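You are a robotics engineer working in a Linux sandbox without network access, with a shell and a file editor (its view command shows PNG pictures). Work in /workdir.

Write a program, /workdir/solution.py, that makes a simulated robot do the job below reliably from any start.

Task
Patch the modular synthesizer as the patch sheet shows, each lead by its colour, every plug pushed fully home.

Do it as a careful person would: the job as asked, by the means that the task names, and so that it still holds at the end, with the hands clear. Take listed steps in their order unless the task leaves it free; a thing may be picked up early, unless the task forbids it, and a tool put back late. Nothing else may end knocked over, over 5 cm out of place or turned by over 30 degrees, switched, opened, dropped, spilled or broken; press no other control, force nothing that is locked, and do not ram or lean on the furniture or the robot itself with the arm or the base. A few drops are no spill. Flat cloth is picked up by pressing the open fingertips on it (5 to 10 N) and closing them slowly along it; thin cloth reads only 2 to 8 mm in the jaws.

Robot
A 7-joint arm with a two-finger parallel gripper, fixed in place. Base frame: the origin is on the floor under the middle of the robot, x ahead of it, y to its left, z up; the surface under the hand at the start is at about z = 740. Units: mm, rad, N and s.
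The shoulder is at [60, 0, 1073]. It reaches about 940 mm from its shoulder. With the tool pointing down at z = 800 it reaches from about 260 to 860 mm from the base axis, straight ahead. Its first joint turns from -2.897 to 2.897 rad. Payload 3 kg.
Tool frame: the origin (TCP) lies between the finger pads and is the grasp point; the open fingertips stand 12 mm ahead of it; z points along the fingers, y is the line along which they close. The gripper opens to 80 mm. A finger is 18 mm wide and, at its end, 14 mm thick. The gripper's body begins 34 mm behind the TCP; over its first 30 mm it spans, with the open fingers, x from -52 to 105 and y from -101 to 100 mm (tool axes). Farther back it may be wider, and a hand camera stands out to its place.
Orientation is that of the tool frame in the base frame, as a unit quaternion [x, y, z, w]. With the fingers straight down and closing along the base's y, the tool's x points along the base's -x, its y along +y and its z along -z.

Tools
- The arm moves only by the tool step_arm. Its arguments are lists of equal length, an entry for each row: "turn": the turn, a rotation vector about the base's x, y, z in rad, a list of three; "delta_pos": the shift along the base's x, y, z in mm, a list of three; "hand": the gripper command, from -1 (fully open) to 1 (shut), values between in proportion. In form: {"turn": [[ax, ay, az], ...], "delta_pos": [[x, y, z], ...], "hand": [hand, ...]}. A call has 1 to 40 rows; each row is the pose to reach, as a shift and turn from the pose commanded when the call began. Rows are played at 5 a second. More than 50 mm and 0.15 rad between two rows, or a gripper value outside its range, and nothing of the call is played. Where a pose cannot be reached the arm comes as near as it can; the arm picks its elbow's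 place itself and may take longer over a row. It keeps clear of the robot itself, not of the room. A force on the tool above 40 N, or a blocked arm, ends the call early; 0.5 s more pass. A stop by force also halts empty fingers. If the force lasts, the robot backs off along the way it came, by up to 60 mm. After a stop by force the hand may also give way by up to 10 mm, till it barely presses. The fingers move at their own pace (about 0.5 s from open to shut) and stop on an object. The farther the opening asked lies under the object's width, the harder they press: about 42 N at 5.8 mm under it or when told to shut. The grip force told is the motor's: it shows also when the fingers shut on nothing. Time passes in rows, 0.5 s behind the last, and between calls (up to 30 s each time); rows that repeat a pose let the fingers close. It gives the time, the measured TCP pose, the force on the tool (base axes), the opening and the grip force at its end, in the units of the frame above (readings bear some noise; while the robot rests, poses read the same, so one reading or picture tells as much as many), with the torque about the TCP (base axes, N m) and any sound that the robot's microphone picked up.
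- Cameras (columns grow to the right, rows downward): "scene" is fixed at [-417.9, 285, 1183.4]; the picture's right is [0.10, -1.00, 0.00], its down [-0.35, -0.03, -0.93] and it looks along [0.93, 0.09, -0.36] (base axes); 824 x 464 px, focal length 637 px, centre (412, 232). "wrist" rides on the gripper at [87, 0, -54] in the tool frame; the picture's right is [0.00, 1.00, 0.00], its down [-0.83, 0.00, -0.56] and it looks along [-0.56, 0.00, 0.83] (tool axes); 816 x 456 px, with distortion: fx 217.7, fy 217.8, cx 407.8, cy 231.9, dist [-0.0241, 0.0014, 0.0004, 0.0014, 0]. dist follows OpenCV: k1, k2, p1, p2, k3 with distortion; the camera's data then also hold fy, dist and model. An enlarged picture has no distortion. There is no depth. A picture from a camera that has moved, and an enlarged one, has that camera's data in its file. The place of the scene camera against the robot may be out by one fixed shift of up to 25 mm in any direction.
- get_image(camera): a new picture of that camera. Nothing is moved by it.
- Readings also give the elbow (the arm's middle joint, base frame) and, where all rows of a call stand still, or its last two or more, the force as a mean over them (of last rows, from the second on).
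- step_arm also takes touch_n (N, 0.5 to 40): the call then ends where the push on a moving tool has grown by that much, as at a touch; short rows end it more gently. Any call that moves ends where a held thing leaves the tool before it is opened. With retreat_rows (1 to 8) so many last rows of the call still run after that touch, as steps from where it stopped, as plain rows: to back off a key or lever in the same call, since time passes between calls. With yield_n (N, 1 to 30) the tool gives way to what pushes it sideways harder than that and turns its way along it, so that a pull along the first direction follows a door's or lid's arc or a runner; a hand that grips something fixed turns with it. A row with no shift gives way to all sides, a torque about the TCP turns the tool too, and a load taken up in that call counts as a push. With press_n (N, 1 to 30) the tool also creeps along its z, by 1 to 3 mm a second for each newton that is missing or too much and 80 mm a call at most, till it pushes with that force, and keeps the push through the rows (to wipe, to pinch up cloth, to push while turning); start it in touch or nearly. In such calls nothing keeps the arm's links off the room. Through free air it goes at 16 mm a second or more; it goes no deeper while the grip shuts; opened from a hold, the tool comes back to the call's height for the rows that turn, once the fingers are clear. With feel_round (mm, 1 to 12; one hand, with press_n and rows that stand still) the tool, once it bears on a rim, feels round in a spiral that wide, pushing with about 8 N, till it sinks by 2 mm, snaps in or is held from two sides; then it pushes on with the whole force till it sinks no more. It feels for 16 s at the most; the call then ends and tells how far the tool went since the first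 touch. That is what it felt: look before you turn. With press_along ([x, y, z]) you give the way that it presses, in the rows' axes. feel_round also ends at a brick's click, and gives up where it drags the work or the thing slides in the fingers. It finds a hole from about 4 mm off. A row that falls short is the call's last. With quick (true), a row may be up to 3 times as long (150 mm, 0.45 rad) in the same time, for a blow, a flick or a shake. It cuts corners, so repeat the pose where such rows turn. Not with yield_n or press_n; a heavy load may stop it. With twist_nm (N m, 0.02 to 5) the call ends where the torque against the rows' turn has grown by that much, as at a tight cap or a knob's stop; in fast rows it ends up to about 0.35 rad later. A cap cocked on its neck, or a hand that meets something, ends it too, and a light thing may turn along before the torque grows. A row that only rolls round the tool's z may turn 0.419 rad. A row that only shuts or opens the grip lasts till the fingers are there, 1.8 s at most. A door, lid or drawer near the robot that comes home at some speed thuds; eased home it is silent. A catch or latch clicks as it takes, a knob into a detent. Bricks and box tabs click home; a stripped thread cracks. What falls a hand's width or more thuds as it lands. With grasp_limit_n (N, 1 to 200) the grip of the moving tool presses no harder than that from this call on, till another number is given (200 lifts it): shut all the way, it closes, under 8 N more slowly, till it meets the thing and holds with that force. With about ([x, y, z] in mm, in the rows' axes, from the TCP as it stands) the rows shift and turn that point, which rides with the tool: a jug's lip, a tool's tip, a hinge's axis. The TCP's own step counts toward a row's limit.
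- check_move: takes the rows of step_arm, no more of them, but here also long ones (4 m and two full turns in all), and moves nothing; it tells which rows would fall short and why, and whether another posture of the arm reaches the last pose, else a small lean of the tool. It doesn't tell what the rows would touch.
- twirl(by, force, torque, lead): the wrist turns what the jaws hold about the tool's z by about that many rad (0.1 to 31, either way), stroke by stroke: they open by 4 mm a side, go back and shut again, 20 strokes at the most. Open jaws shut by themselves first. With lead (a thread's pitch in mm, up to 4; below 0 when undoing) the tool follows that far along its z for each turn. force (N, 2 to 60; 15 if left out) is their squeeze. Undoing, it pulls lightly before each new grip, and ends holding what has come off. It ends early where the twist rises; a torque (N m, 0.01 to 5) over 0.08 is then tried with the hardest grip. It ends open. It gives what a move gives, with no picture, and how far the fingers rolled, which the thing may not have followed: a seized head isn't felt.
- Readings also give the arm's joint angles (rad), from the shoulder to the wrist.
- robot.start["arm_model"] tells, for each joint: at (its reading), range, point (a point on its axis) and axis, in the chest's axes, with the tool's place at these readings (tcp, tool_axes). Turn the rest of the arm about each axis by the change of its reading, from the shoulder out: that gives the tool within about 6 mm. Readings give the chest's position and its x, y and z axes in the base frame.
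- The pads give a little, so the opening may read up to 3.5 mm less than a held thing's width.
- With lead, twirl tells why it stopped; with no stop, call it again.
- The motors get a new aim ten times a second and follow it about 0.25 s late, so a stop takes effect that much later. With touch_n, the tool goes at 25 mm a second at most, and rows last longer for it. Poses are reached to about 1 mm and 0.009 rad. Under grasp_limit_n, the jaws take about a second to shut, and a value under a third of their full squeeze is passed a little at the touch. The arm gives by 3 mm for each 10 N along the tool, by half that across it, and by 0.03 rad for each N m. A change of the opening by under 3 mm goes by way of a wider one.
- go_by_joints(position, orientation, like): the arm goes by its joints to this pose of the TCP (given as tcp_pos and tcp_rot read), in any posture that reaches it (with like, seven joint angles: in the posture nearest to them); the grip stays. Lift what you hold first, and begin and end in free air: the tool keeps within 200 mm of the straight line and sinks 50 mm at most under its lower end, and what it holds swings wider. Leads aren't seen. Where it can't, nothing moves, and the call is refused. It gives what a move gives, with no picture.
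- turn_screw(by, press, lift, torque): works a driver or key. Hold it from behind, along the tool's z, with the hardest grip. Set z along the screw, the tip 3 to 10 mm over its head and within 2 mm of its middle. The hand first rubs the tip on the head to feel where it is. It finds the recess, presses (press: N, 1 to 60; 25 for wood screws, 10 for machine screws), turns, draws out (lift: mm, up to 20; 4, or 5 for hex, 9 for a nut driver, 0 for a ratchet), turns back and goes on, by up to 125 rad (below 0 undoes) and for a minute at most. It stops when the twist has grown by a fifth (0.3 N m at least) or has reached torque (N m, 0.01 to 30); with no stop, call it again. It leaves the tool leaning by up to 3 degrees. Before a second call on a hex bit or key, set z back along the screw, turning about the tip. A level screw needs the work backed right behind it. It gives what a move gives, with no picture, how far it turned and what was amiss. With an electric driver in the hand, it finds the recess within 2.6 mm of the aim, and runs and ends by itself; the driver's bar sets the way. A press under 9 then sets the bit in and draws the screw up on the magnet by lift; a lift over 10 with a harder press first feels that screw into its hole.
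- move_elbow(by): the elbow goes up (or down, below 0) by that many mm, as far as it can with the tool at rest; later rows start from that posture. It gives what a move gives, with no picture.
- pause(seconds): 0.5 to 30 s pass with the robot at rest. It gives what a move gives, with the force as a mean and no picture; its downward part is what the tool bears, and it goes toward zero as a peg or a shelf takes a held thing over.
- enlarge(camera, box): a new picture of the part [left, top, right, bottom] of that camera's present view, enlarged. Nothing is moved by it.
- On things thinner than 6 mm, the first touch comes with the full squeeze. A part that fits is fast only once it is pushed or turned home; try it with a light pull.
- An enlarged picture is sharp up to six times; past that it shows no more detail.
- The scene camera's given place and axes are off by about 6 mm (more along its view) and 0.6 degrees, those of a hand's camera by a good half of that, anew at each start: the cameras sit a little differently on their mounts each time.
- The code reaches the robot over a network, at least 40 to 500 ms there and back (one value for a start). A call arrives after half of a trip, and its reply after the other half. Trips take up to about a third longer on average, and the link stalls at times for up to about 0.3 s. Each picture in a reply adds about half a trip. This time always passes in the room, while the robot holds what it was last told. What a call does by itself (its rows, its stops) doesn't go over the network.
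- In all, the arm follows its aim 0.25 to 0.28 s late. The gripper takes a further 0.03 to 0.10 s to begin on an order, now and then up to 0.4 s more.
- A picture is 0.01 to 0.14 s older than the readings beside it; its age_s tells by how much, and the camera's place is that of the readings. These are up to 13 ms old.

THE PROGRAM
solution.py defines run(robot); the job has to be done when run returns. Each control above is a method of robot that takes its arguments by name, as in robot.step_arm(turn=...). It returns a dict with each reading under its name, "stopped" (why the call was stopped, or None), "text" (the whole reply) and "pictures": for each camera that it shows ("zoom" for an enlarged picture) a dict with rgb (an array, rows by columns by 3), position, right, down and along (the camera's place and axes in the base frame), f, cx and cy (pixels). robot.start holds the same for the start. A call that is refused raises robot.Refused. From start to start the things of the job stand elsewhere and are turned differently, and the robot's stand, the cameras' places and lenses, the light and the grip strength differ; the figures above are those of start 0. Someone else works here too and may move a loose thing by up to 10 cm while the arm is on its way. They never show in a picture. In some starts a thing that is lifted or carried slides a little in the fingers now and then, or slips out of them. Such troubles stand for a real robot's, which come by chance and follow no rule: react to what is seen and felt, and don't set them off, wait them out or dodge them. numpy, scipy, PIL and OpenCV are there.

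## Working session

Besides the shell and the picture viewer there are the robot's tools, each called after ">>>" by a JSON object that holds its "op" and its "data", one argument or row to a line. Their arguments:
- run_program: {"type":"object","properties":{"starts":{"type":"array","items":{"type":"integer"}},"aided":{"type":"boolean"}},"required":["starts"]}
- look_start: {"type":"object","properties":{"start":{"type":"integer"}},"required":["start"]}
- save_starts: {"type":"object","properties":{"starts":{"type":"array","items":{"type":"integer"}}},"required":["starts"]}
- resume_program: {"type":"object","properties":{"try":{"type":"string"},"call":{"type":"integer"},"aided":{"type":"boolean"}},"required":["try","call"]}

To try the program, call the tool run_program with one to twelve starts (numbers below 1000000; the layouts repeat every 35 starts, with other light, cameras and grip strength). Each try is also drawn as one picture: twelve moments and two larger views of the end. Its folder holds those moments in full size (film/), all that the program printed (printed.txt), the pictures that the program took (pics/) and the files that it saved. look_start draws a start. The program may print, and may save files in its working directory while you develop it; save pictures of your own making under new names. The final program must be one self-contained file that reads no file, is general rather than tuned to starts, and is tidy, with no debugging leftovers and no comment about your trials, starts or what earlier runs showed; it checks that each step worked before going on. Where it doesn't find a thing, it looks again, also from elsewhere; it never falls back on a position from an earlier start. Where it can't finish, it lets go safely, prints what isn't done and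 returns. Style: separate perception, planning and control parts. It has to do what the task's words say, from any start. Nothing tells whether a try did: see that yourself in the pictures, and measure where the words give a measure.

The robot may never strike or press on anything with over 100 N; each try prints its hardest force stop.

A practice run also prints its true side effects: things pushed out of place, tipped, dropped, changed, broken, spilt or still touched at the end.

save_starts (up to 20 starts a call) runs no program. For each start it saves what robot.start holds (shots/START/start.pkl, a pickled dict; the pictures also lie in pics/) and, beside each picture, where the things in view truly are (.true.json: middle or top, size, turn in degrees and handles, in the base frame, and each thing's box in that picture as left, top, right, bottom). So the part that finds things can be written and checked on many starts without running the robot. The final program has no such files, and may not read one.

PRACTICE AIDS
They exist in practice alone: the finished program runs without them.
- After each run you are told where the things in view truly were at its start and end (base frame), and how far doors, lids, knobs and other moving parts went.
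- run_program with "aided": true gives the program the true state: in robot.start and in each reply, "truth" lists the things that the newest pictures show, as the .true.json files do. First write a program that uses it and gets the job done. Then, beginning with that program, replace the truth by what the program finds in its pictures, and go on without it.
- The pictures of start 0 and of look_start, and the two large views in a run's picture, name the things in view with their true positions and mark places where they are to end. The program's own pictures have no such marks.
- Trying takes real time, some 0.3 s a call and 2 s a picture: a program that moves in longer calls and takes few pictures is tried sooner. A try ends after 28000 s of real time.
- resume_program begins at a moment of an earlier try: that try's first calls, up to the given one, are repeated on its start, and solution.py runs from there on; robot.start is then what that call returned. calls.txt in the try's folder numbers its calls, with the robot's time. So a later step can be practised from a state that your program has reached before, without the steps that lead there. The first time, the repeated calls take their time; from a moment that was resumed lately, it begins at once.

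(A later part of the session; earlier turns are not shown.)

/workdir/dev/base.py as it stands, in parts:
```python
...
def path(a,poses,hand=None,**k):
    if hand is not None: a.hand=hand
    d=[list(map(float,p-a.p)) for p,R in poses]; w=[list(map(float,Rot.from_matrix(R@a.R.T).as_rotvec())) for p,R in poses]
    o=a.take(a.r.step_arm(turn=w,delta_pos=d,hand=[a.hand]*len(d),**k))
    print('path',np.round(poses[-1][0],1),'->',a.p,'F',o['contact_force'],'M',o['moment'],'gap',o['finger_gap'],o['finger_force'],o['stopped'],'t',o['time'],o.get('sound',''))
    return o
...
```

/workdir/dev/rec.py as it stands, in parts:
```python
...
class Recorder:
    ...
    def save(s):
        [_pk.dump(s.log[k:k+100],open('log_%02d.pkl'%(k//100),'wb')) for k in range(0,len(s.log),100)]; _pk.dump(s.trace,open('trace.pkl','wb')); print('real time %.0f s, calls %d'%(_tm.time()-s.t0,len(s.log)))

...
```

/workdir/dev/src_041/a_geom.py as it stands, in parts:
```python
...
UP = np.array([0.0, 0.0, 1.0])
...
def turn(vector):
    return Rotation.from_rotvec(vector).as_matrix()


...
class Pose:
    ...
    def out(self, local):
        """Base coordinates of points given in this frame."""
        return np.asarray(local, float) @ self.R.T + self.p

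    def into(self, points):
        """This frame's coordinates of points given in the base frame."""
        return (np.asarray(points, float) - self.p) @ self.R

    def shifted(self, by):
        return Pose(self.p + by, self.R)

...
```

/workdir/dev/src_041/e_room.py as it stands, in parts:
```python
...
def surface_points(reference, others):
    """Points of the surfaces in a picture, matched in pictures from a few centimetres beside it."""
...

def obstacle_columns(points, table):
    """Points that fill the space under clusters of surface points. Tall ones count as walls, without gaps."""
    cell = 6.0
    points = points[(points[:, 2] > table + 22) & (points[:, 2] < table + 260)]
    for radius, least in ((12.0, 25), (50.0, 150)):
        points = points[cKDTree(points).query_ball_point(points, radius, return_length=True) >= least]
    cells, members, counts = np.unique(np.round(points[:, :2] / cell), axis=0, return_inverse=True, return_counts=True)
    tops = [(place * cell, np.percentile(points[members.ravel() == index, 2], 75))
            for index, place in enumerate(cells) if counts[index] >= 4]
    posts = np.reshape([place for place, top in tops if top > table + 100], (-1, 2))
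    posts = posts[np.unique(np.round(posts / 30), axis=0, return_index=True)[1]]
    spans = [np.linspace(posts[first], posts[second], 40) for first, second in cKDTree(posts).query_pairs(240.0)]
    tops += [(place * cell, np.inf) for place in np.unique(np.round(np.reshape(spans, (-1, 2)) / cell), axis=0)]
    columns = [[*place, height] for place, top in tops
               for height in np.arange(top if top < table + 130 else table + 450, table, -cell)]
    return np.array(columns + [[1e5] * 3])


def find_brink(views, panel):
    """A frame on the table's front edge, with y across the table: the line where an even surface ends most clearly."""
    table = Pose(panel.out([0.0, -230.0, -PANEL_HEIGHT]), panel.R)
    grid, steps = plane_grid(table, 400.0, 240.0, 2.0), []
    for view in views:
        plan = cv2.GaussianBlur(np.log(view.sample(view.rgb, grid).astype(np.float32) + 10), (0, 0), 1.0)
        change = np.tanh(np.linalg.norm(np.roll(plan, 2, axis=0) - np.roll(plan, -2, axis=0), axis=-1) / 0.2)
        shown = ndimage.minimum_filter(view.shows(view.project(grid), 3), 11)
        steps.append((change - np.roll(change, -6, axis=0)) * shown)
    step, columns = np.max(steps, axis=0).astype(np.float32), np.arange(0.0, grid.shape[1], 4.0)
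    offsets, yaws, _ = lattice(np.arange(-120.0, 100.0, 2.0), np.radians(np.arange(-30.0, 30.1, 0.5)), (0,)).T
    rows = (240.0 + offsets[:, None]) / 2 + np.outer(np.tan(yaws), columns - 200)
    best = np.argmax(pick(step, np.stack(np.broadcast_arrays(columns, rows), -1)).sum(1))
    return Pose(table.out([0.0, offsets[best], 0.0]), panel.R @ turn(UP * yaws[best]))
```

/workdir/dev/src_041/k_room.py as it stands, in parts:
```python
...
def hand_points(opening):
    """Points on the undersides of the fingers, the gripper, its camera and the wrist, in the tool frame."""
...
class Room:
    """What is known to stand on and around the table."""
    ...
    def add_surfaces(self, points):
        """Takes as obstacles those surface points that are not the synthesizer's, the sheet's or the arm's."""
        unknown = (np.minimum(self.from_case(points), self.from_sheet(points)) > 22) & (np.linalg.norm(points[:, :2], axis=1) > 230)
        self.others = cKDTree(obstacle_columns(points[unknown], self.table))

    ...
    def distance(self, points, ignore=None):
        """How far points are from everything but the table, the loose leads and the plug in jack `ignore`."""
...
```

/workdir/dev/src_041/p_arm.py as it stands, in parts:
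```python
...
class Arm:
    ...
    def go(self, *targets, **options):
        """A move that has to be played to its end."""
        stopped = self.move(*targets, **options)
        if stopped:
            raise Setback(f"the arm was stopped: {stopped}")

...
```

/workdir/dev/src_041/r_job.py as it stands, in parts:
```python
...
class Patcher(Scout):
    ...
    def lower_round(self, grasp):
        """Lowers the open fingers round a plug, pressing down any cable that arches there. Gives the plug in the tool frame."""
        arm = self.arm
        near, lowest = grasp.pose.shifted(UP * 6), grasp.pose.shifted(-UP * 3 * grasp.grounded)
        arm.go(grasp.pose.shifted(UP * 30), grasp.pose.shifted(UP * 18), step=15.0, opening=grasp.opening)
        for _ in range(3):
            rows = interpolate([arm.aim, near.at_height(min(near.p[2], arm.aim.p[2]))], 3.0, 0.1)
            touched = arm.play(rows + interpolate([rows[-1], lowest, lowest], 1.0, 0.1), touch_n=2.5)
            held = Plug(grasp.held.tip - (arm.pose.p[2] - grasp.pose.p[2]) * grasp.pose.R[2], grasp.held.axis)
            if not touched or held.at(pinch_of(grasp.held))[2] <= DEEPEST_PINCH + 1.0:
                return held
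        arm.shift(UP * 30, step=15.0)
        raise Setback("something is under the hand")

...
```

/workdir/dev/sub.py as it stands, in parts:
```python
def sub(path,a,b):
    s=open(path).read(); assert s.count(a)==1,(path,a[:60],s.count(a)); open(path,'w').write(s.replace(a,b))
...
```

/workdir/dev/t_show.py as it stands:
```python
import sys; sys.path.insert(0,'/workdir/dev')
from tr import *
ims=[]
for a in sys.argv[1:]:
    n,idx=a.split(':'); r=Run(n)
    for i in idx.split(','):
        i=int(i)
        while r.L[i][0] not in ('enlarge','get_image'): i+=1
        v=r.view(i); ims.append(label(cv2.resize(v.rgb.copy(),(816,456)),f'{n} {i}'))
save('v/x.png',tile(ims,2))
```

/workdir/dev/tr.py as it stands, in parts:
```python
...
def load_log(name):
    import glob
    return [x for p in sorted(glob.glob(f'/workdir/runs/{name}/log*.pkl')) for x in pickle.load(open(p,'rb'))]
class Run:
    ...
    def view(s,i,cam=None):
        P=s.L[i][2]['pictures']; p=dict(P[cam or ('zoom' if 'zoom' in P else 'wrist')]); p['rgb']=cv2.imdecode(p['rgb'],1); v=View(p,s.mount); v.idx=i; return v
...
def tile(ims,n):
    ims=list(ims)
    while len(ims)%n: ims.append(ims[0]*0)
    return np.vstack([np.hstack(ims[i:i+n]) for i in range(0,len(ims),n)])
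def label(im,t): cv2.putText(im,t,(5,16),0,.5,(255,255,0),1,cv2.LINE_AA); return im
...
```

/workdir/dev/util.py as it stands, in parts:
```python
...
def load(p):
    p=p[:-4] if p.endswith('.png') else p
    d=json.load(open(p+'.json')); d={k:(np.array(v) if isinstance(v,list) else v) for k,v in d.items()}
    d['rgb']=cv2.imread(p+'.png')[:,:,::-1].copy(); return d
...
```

```bash
cd /workdir; python3 - <<'P'
import sys; sys.path.insert(0,'dev')
from tr import *
import glob,os
for d in sorted(glob.glob('runs/039_*')+glob.glob('runs/04*')):
    name=os.path.basename(d); L=load_log(name)
    for i,(n,k,o,dt) in enumerate(L):
        if 'limit at 40' in o.get('text',''):
            print(name,i,'rows',len(k['hand']),'d',np.round(k['delta_pos'][-1]),'touch',k.get('touch_n'),'z',o['tcp_pos'][2],'gap',o['finger_gap'],'F',o['contact_force'],'|',o['stopped'][:230])
P
python3 dev/calls.py 041_start139 92-98 | grep -v -E "enlarge|get_image" | cut -c1-190; python3 dev/calls.py 041_start151 100-112 | grep -v -E "enlarge|get_image" | cut -c1-190;  python3 dev/calls.py 041_start136 27-32 | grep -v -E "enlarge|get_image" | cut -c1-190
```

```text
039_start105 29 rows 14 d [  0.   0. -21.] touch 2.5 z 752.3 gap 22.1 F [0.0, -0.3, -0.1] | stopped in row 13: the force on the tool passed its limit at 40 N (the readings are from after the stop); the commanded pose is now the measured one
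039_start105 92 rows 2 d [ -0.  -0. -12.] touch None z 774.4 gap 29.2 F [-2.2, 0.0, -1.0] | stopped in row 2: the force on the tool passed its limit at 40 N (the readings are from after the stop); the commanded pose is now the measured one
039_start111 28 rows 2 d [  0.  -0. -12.] touch None z 779.3 gap 24.7 F [0.0, 0.3, 0.4] | stopped in row 2: the force on the tool passed its limit at 40 N (the readings are from after the stop); the commanded pose is now the measured one
039_start113 286 rows 8 d [  0.   0. -15.] touch 24.6 z 807.2 gap 10.1 F [-0.8, 0.8, 4.2] | stopped in row 6: the force on the tool passed its limit at 40 N (the readings are from after the stop); the commanded pose is now the measured one
039_start113 319 rows 6 d [  0.   1. -17.] touch 12.0 z 806.5 gap 9.8 F [0.3, 1.3, 0.6] | stopped in row 6: the force on the tool passed its limit at 40 N (the readings are from after the stop); the commanded pose is now the measured one
039_start113 336 rows 6 d [ 0.  0. 24.] touch None z 806.2 gap 9.9 F [0.5, 1.1, 0.6] | stopped in row 1: the force on the tool passed its limit at 40 N (the readings are from after the stop); the commanded pose is now the measured one
040_start117 331 rows 1 d [0. 0. 0.] touch None z 824.5 gap 11.9 F [-1.5, 0.3, 3.9] | stopped in row 1: the force on the tool passed its limit at 40 N (the readings are from after the stop); the commanded pose is now the measured one
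040_start124 29 rows 14 d [  0.   0. -21.] touch 2.5 z 752.4 gap 22.0 F [-0.8, -0.3, -0.2] | stopped in row 11: the force on the tool passed its limit at 40 N (the readings are from after the stop); the commanded pose is now the measured one
041_start136 30 rows 14 d [  0.   0. -21.] touch 2.5 z 752.3 gap 22.0 F [-1.0, 0.0, -0.2] | stopped in row 12: the force on the tool passed its limit at 40 N (the readings are from after the stop); the commanded pose is now the measured one
92 t185 r2 d(1,1,-13) h-0.20  -> (-242.4,-67.8,-20.3) y-159 z(1,-3) F(1,1,0) g48.2/0  |r(-19.4,-5.1,24.9)t86 z746 |r(-4.1,8.1,24.2)t90 z746
93 t187 r14 d(0,0,-21) h-0.20 touch=2.5 -> (-241.9,-66.1,-36.6) y-159 z(1,-3) F(1,0,1) g48.1/0 stopped in row 10: the force on th |r(-18.3,-7.5,8.7)t85 z746 |r(-3.0,5.8,8.0)t90 z746
94 t191 r1 d(0,0,0) h1.00 lim=6.0 -> (-241.9,-65.4,-36.4) y-159 z(1,-3) F(0,2,-0) g12.8/4  |r(-11.4,2.0,9.4)t90 z745
95 t192 r3 d(0,0,12) h1.00 lim=200.0 -> (-242.2,-65.7,-24.7) y-159 z(1,-3) F(2,2,-1) g10.1/26  |r(-15.0,0.4,9.2)t90 z757
96 t196 r28 d(28,21,138) h1.00 touch=3.5 -> (-240.6,-66.5,55.8) y-159 z(1,-3) F(0,-1,0) g0.5/0 stopped in row 3: the held thing l 
97 t197 r1 d(0,0,0) h0.50  -> (-240.7,-66.3,55.9) y-159 z(1,-3) F(1,1,-1) g20.0/0  
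98 t200 r14 d(152,-4,144) h0.50  -> (-88.4,-70.0,199.3) y-90 z(0,-0) F(0,0,-0) g20.0/0  

100 t210 r3 d(0,0,12) h1.00 lim=200.0 -> (-251.8,-15.4,-29.6) y-151 z(0,-0) F(1,0,-1) g10.0/33  |r(11.7,0.4,6.6)t91 z757
101 t221 r28 d(38,-30,142) h1.00 touch=3.5 -> (-224.5,-36.5,149.5) y-44 z(0,-0) F(1,1,-3) g10.0/33 stopped in row 21: the force on th |r(11.7,0.1,6.7)t91 z936
102 t222 r5 d(0,0,6) h1.00  -> (-224.4,-35.6,154.4) y-44 z(0,-0) F(3,3,-5) g10.0/33  |r(12.3,-0.2,6.7)t91 z941
103 t224 r2 d(-3,2,-6) h1.00  -> (-227.6,-34.4,149.5) y-55 z(0,-0) F(-0,1,-1) g10.0/33  |r(11.5,-0.0,6.8)t91 z936
104 t225 r14 d(14,-11,-37) h1.00 touch=3.5 -> (-227.2,-34.5,155.7) y-55 z(0,-0) F(1,1,-2) g10.0/33 stopped in row 1:  |r(12.1,0.1,6.0)t95 z943
105 t227 r5 d(0,0,6) h1.00  -> (-227.1,-34.4,160.7) y-55 z(0,-0) F(2,2,-4) g10.0/33  |r(12.1,0.2,6.0)t98 z948
106 t228 r1 d(0,0,-11) h1.00  -> (-228.5,-33.9,150.7) y-55 z(0,-0) F(0,-0,-1) g10.0/33  |r(11.3,-0.3,6.0)t98 z938
107 t244 r19 d(-249,188,-77) h1.00 touch=11.0 -> (-477.2,153.1,72.9) y-164 z(-0,-0) F(-0,-0,-1) g10.0/32  |r(11.1,-0.4,6.1)t98 z860
108 t247 r27 d(263,-199,40) h1.00 touch=3.5 -> (-475.1,151.6,141.0) y-165 z(-0,0) F(-1,-0,-0) g10.0/33 out of reach, approached as far as |r(11.7,-0.3,6.3)t98 z928
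109 t263 r25 d(261,-167,-28) h1.00 touch=3.5 -> (-214.8,-15.1,113.8) y-0 z(0,0) F(0,0,-0) g10.0/33  |r(11.5,-0.5,6.0)t98 z901
112 t265 r3 d(-7,-0,-67) h1.00  -> (-221.2,-15.7,46.7) y0 z(-15,0) F(1,-0,0) g10.0/33  |r(11.4,0.1,6.1)t82 z831

27 t38 r10 d(63,-16,-160) h0.45  -> (-324.1,-101.6,-10.3) y-71 z(-0,-0) F(-1,0,-0) g22.0/0  
29 t40 r2 d(0,-0,-12) h0.45  -> (-325.2,-101.4,-21.9) y-71 z(-0,-0) F(0,0,-0) g22.0/0  |b(11.9,-0.2,24.9)t90 z745
30 t43 r14 d(0,0,-21) h0.45 touch=2.5 -> (-324.9,-101.0,-39.5) y-71 z(-0,-0) F(-1,-1,-0) g22.0/0 stopped in row 12: the force on th |b(12.2,0.1,7.3)t90 z745
31 t44 r1 d(0,0,0) h1.00 lim=6.0 -> (-324.9,-101.0,-39.4) y-71 z(-0,-0) F(1,-0,-0) g10.1/10  |b(12.2,0.2,7.4)t90 z745
32 t46 r3 d(0,0,12) h1.00 lim=200.0 -> (-325.0,-101.6,-28.0) y-71 z(-0,-0) F(-0,0,-0) g10.3/19  |b(11.7,-0.1,6.8)t90 z757
```

```bash
cd /workdir; python3 dev/calls.py 039_start105 88-95 | grep -v -E "enlarge|get_image" | cut -c1-190; python3 dev/calls.py 039_start111 24-33 | grep -v -E "enlarge|get_image" | cut -c1-190; python3 - <<'P'
import sys; sys.path.insert(0,'dev')
from tr import *
for name,i in (('039_start105',92),('039_start111',28)):
    r=Run(name); o=r.L[i][2]; print(o['text'][:600].replace('\n',' | '))
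    t=[t for t in r.T if t['name']=='survey'][0]
    room=Room(t['panel'],t['sheet'],t['brink']); room.others=cKDTree(t['others'])
    pose=r.pose(i); pts=hand_points(o['finger_gap']); d=room.distance(pose.out(pts)); k=np.argsort(d)[:3]
    print(name,'nearest',d[k].round(1),pts[k].round(0), 'moment',o['moment'])
P
python3 dev/t_show.py 039_start105:85,91 039_start111:23,27
```

```text
88 t215 r6 d(-100,-0,0) h0.45  -> (-323.1,66.6,149.7) y-90 z(0,-0) F(-0,-1,0) g22.1/0  
90 t221 r11 d(20,-28,-159) h0.28  -> (-301.5,39.5,-10.8) y-65 z(-3,-1) F(-0,1,-0) g29.2/0  
92 t224 r2 d(0,-0,-12) h0.28  -> (-302.5,38.6,-17.9) y-64 z(-3,-2) F(-1,-2,-1) g29.2/0 stopped in row 2:  |r(11.7,-1.9,29.3)t90 z745
93 t226 r1 d(0,0,0) h0.50  -> (-302.0,39.1,-18.3) y-65 z(-3,-1) F(0,-0,-0) g20.2/0  |r(12.0,-1.1,29.0)t90 z745
94 t229 r14 d(211,-109,218) h0.50  -> (-91.1,-69.7,198.9) y-90 z(-1,0) F(-0,-0,-0) g20.2/0  

24 t46 r6 d(-100,-0,0) h0.45  -> (-361.4,-0.9,149.2) y-90 z(0,0) F(0,-0,0) g21.5/0  
26 t54 r10 d(65,-22,-160) h0.38  -> (-295.0,-22.3,-10.3) y-69 z(0,-0) F(-0,0,0) g24.7/0  
28 t56 r2 d(0,0,-12) h0.38  -> (-294.4,-22.0,-12.5) y-69 z(-0,-0) F(-0,0,0) g24.7/0 stopped in row 2:  
29 t58 r1 d(0,0,0) h0.50  -> (-294.3,-21.9,-12.3) y-69 z(0,-0) F(0,0,-0) g19.5/0  
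30 t60 move_elbow by=150.0 -> (-295.2,-22.0,-12.6) y-68 z(-0,-0) F(1,-1,2) g19.5/0 out of reach, approached as far as 
31 t63 r14 d(205,-48,213) h0.50  -> (-90.2,-68.6,200.6) y-90 z(0,-0) F(-1,0,0) g19.5/0  
33 t67 r9 d(-157,74,-50) h0.45  -> (-247.0,3.9,150.0) y-84 z(0,0) F(-0,1,-1) g21.6/0  

time: 223.8 | tcp_pos: [315.7, 597.6, 774.4] | tcp_rot: [-0.547, 0.836, 0.028, -0.017] | contact_force: [-2.2, 0.0, -1.0] | moment: [0.01, -0.12, 0.08] | finger_gap: 29.2 | finger_force: 0.0 | joint angles: [1.047, 0.749, 0.115, 1.791, -0.019, 0.607, -0.012] | elbow: [186.4, 243.7, 1248.0] | joints allow a turn about the tool's z of: [2.618, -4.189] | chest position: [-0.2, 0.6, 1073.0] | chest axes: [[1.0, 0.0, 0.0002], [0.0, 1.0, -0.0004], [-0.0002, 0.0004, 1.0]] | stops so far: 2, the hardest at 40 N | stopped in row 2: the force on the tool passed its limit at 40 N (the readings are from after the stop); the comman
039_start105 nearest [2.5 4.4 5. ] [[-20.  92. -34.]
 [  7. 102. -34.]
 [ 20. 102. -34.]] moment [0.01, -0.12, 0.08]
time: 56.5 | tcp_pos: [349.7, 484.1, 779.3] | tcp_rot: [-0.522, 0.853, 0.0, -0.001] | contact_force: [0.0, 0.3, 0.4] | moment: [0.0, 0.0, 0.04] | finger_gap: 24.7 | finger_force: 0.0 | joint angles: [0.375, 0.691, 0.618, 2.096, -0.737, 0.583, 0.426] | elbow: [281.3, 138.6, 1273.4] | joints allow a turn about the tool's z of: [2.793, -4.363] | chest position: [0.1, -0.1, 1073.1] | chest axes: [[1.0, 0.0, 0.0], [0.0, 1.0, 0.0], [0.0, 0.0, 1.0]] | stops so far: 1, the hardest at 40 N | stopped in row 2: the force on the tool passed its limit at 40 N (the readings are from after the stop); the commanded pose is now the mea
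039_start111 nearest [7.2 7.4 7.4] [[ -7. 102. -34.]
 [  7. 102. -34.]
 [-20. 102. -34.]] moment [0.0, 0.0, 0.04]
```

View /workdir/v/x.png

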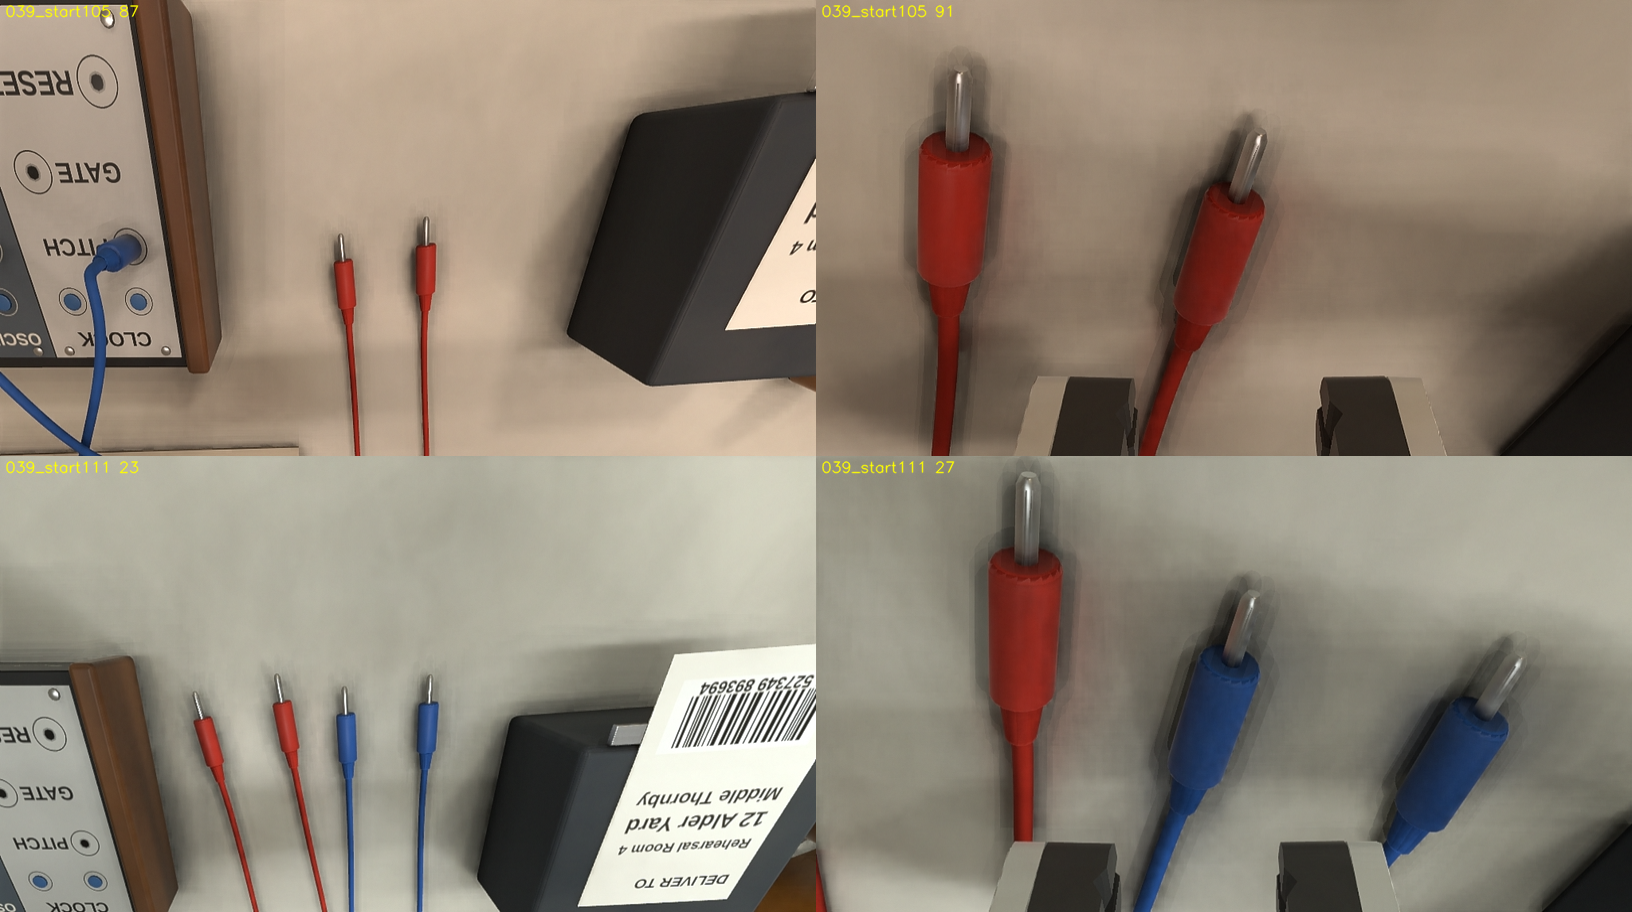

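```bash
cd /workdir; cat > dev/t_feed.py <<'P'
from tr import *
import glob,os
ims=[]
for d in sorted(glob.glob('/workdir/runs/039_*')+glob.glob('/workdir/runs/04*')):
    name=os.path.basename(d); r=Run(name)
    t=[t for t in r.T if t['name']=='survey'][0]; P=t['panel']
    F={}
    for _,_,o,_ in r.L[:200]:
        for x in o.get('truth') or []:
            if 'patch' not in x['name']: F.setdefault(x['name'],x)
    if name.endswith('105'): print(*F.values(),sep='\n')
    im=np.full((270,270,3),255,np.uint8)
    def px(p): l=P.into(p); return np.c_[(l[...,0].ravel()+600)*0.9,(200-l[...,1].ravel())*0.9].astype(np.int32)
    O=t['others']; O=O[O[:,0]<1e4]
    for lo,c in ((740,(200,200,255)),(780,(100,100,255)),(805,(255,0,0))):
        for q in px(O[O[:,2]>lo]): cv2.circle(im,(int(q[0]),int(q[1])),2,c,-1)
    for k in ('label feeder','address label'):
        if k in F:
            x=F[k]; s=np.array(x['size'])/2; R=turn(UP*np.radians(x['yaw']))
            cv2.polylines(im,[px(np.array(x['centre'])+np.array([[1,1,0],[1,-1,0],[-1,-1,0],[-1,1,0]])*s@R.T)],True,(0,0,0) if 'feeder' in k else (0,160,0),1)
    ims.append(label(im,name[-3:]))
cv2.imwrite('/workdir/v/x.png',tile(ims,6)[...,::-1])
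P
python3 dev/t_feed.py | cut -c1-260
```

```text
{'name': 'address label', 'centre': [178.0, 670.0, 815.0], 'size': [76.0, 114.0, 0.0], 'yaw': -45.0, 'tilt': 0, 'foot_top_z': [814.0, 816.0]}
{'name': 'label feeder', 'centre': [197.0, 689.0, 777.0], 'size': [120.0, 118.0, 75.0], 'yaw': -45.0, 'tilt': 0, 'foot_top_z': [740.0, 815.0]}
{'name': 'modular synthesizer', 'centre': [484.0, 342.0, 768.0], 'size': [358.0, 146.0, 56.0], 'yaw': -49.0, 'tilt': 0, 'foot_top_z': [740.0, 796.0]}
{'name': 'grommet box', 'centre': [426.0, 762.0, 755.0], 'size': [60.0, 40.0, 30.0], 'yaw': -39.0, 'tilt': 0, 'foot_top_z': [740.0, 770.0]}
```

View /workdir/v/x.png

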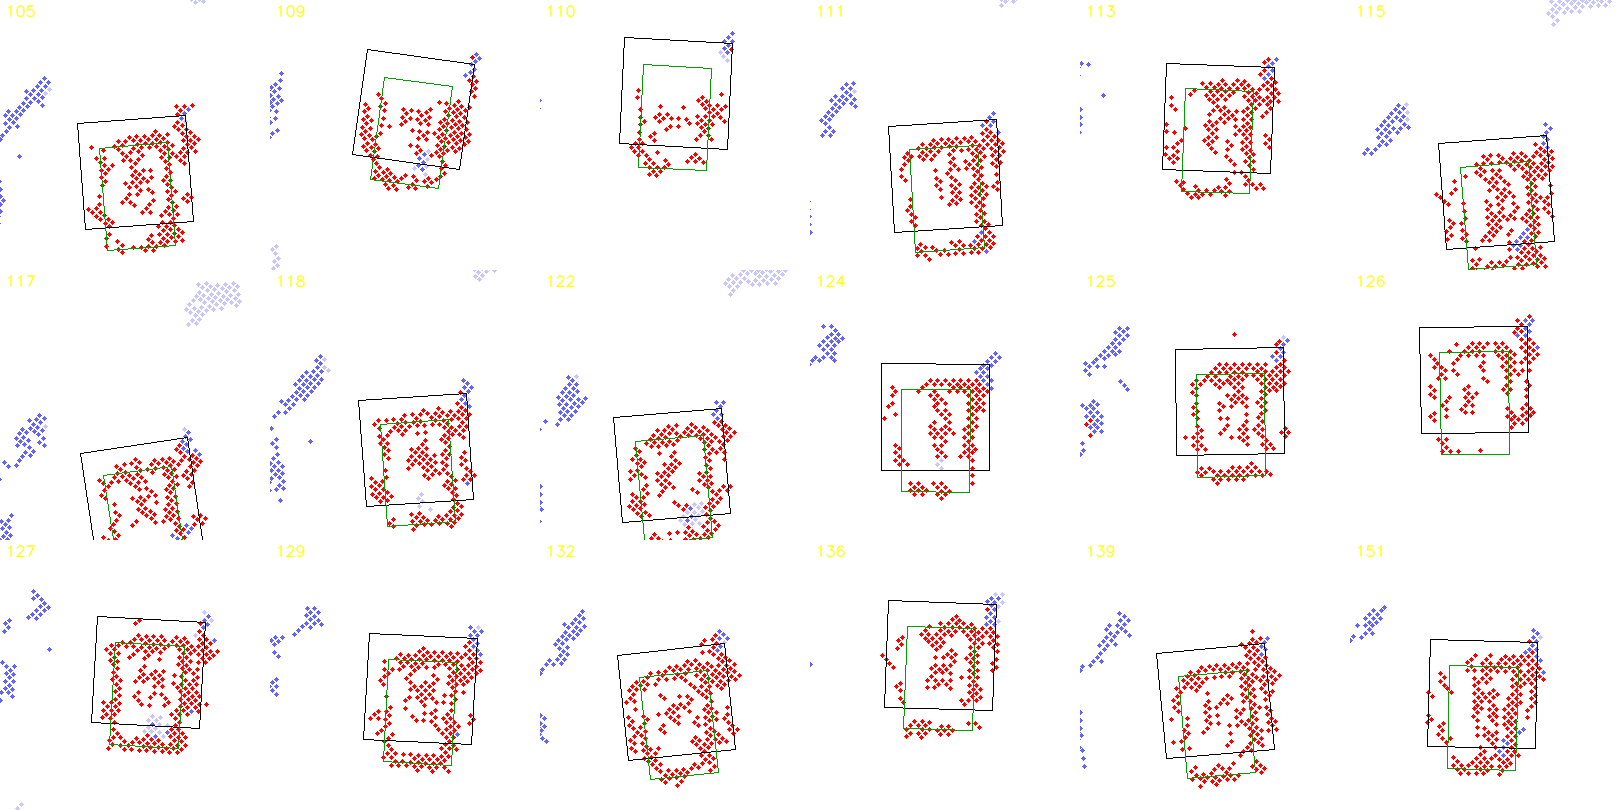

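```bash
cd /workdir; python3 - <<'P'
import sys; sys.path.insert(0,'dev')
from sub import sub
f='src/e_room.py'
s=open(f).read()
a=s.index('def obstacle_columns'); b=s.index('def find_brink')
s=s[:a]+'''def bridges(tops, reach):
    """Points on the lines between any two tops within reach of each other, as high as the lower of the two."""
    posts = tops[np.unique(np.round(tops[:, :2] / (reach / 8)), axis=0, return_index=True)[1]]
    pairs = posts[cKDTree(posts[:, :2]).query_pairs(reach, output_type="ndarray")]
    pairs[..., 2] = pairs[..., 2].min(1, keepdims=True)
    return np.linspace(pairs[:, 0], pairs[:, 1], 40).reshape(-1, 3)


def obstacle_columns(points, table):
    """Points that fill the space under clusters of surface points and between them. Tall ones count as walls."""
    cell = 6.0
    points = points[(points[:, 2] > table + 22) & (points[:, 2] < table + 260)]
    for radius, least in ((12.0, 25), (50.0, 150)):
        points = points[cKDTree(points).query_ball_point(points, radius, return_length=True) >= least]
    cells, members, counts = np.unique(np.round(points[:, :2] / cell), axis=0, return_inverse=True, return_counts=True)
    tops = np.reshape([[*place * cell, np.percentile(points[members.ravel() == index, 2], 75)]
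                       for index, place in enumerate(cells) if counts[index] >= 4], (-1, 3))
    walls = np.vstack([tops[tops[:, 2] > table + 130], bridges(tops[tops[:, 2] > table + 100], 240.0)])
    walls[:, 2] = table + 450
    heights = {}
    for x, y, z in np.vstack([tops, walls, bridges(tops[tops[:, 2] > table + 45], 120.0)]):
        place = round(x / cell) * cell, round(y / cell) * cell
        heights[place] = max(z, heights.get(place, table))
    return np.array([[*place, z] for place, top in heights.items() for z in np.arange(top, table, -cell)] + [[1e5] * 3])


'''+s[b:]
open(f,'w').write(s)
sub('src/r_job.py',"arm.go(grasp.pose.shifted(UP * 30), grasp.pose.shifted(UP * 18), step=15.0, opening=grasp.opening)","arm.go(grasp.pose.shifted(UP * 30), step=15.0, opening=grasp.opening)")
P
dev/build.sh; cat > dev/t_feed2.py <<'P'
from tr import *
import glob,os,time
ims=[]
for d in sorted(glob.glob('/workdir/runs/039_*')+glob.glob('/workdir/runs/04*')):
    name=os.path.basename(d); r=Run(name)
    t=[t for t in r.T if t['name']=='survey'][0]; P=t['panel']
    cache=f'/workdir/dev/surf_{name}.npy'
    if not os.path.exists(cache):
        idx=[i for i in range(t['n1']) if r.L[i][0]=='get_image'][-6:]; V=[r.view(i) for i in idx]
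        np.save(cache,np.vstack([surface_points(V[0],V[1:3]),surface_points(V[3],V[4:6])]))
    room=Room(P,t['sheet'],t['brink']); t0=time.time(); room.add_surfaces(np.load(cache)); dt=time.time()-t0
    F={};plugs=[]
    for _,_,o,_ in r.L[:25]:
        for x in o.get('truth') or []:
            if 'patch' not in x['name']: F.setdefault(x['name'],x)
            elif 'plug' in x['name']: plugs.append(x['centre'])
    im=np.full((260,540,3),255,np.uint8)
    def px(p): l=P.into(p); return np.c_[(l[...,0].ravel()+640)*0.45,(300-l[...,1].ravel())*0.45].astype(np.int32)
    for O,cs in ((room.others.data,((740,(200,255,200)),(785,(0,200,0)),(900,(0,90,0)))),(t['others'],((740,(200,200,255)),(785,(255,0,0)),(900,(90,0,0))))):
        O=O[O[:,0]<1e4]
        for lo,c in cs:
            for q in np.unique(px(O[O[:,2]>lo]),axis=0): cv2.circle(im,(int(q[0]),int(q[1])),1,c,-1)
    for k,x in F.items():
        if 'size' in x:
            s=np.array(x['size'])/2; R=turn(UP*np.radians(x['yaw']))
            cv2.polylines(im,[px(np.array(x['centre'])+np.array([[1,1,0],[1,-1,0],[-1,-1,0],[-1,1,0]])*s@R.T)],True,(0,0,0),1)
    for q in px(np.array(plugs)): cv2.circle(im,(int(q[0]),int(q[1])),2,(255,0,255),-1)
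    cv2.putText(im,f'{name[-3:]} {dt:.1f}s',(5,16),0,.5,(0,0,0),1); ims.append(im)
cv2.imwrite('/workdir/v/x.png',tile(ims,3)[...,::-1])
P
python3 dev/t_feed2.py
```

```text
(no output)
```

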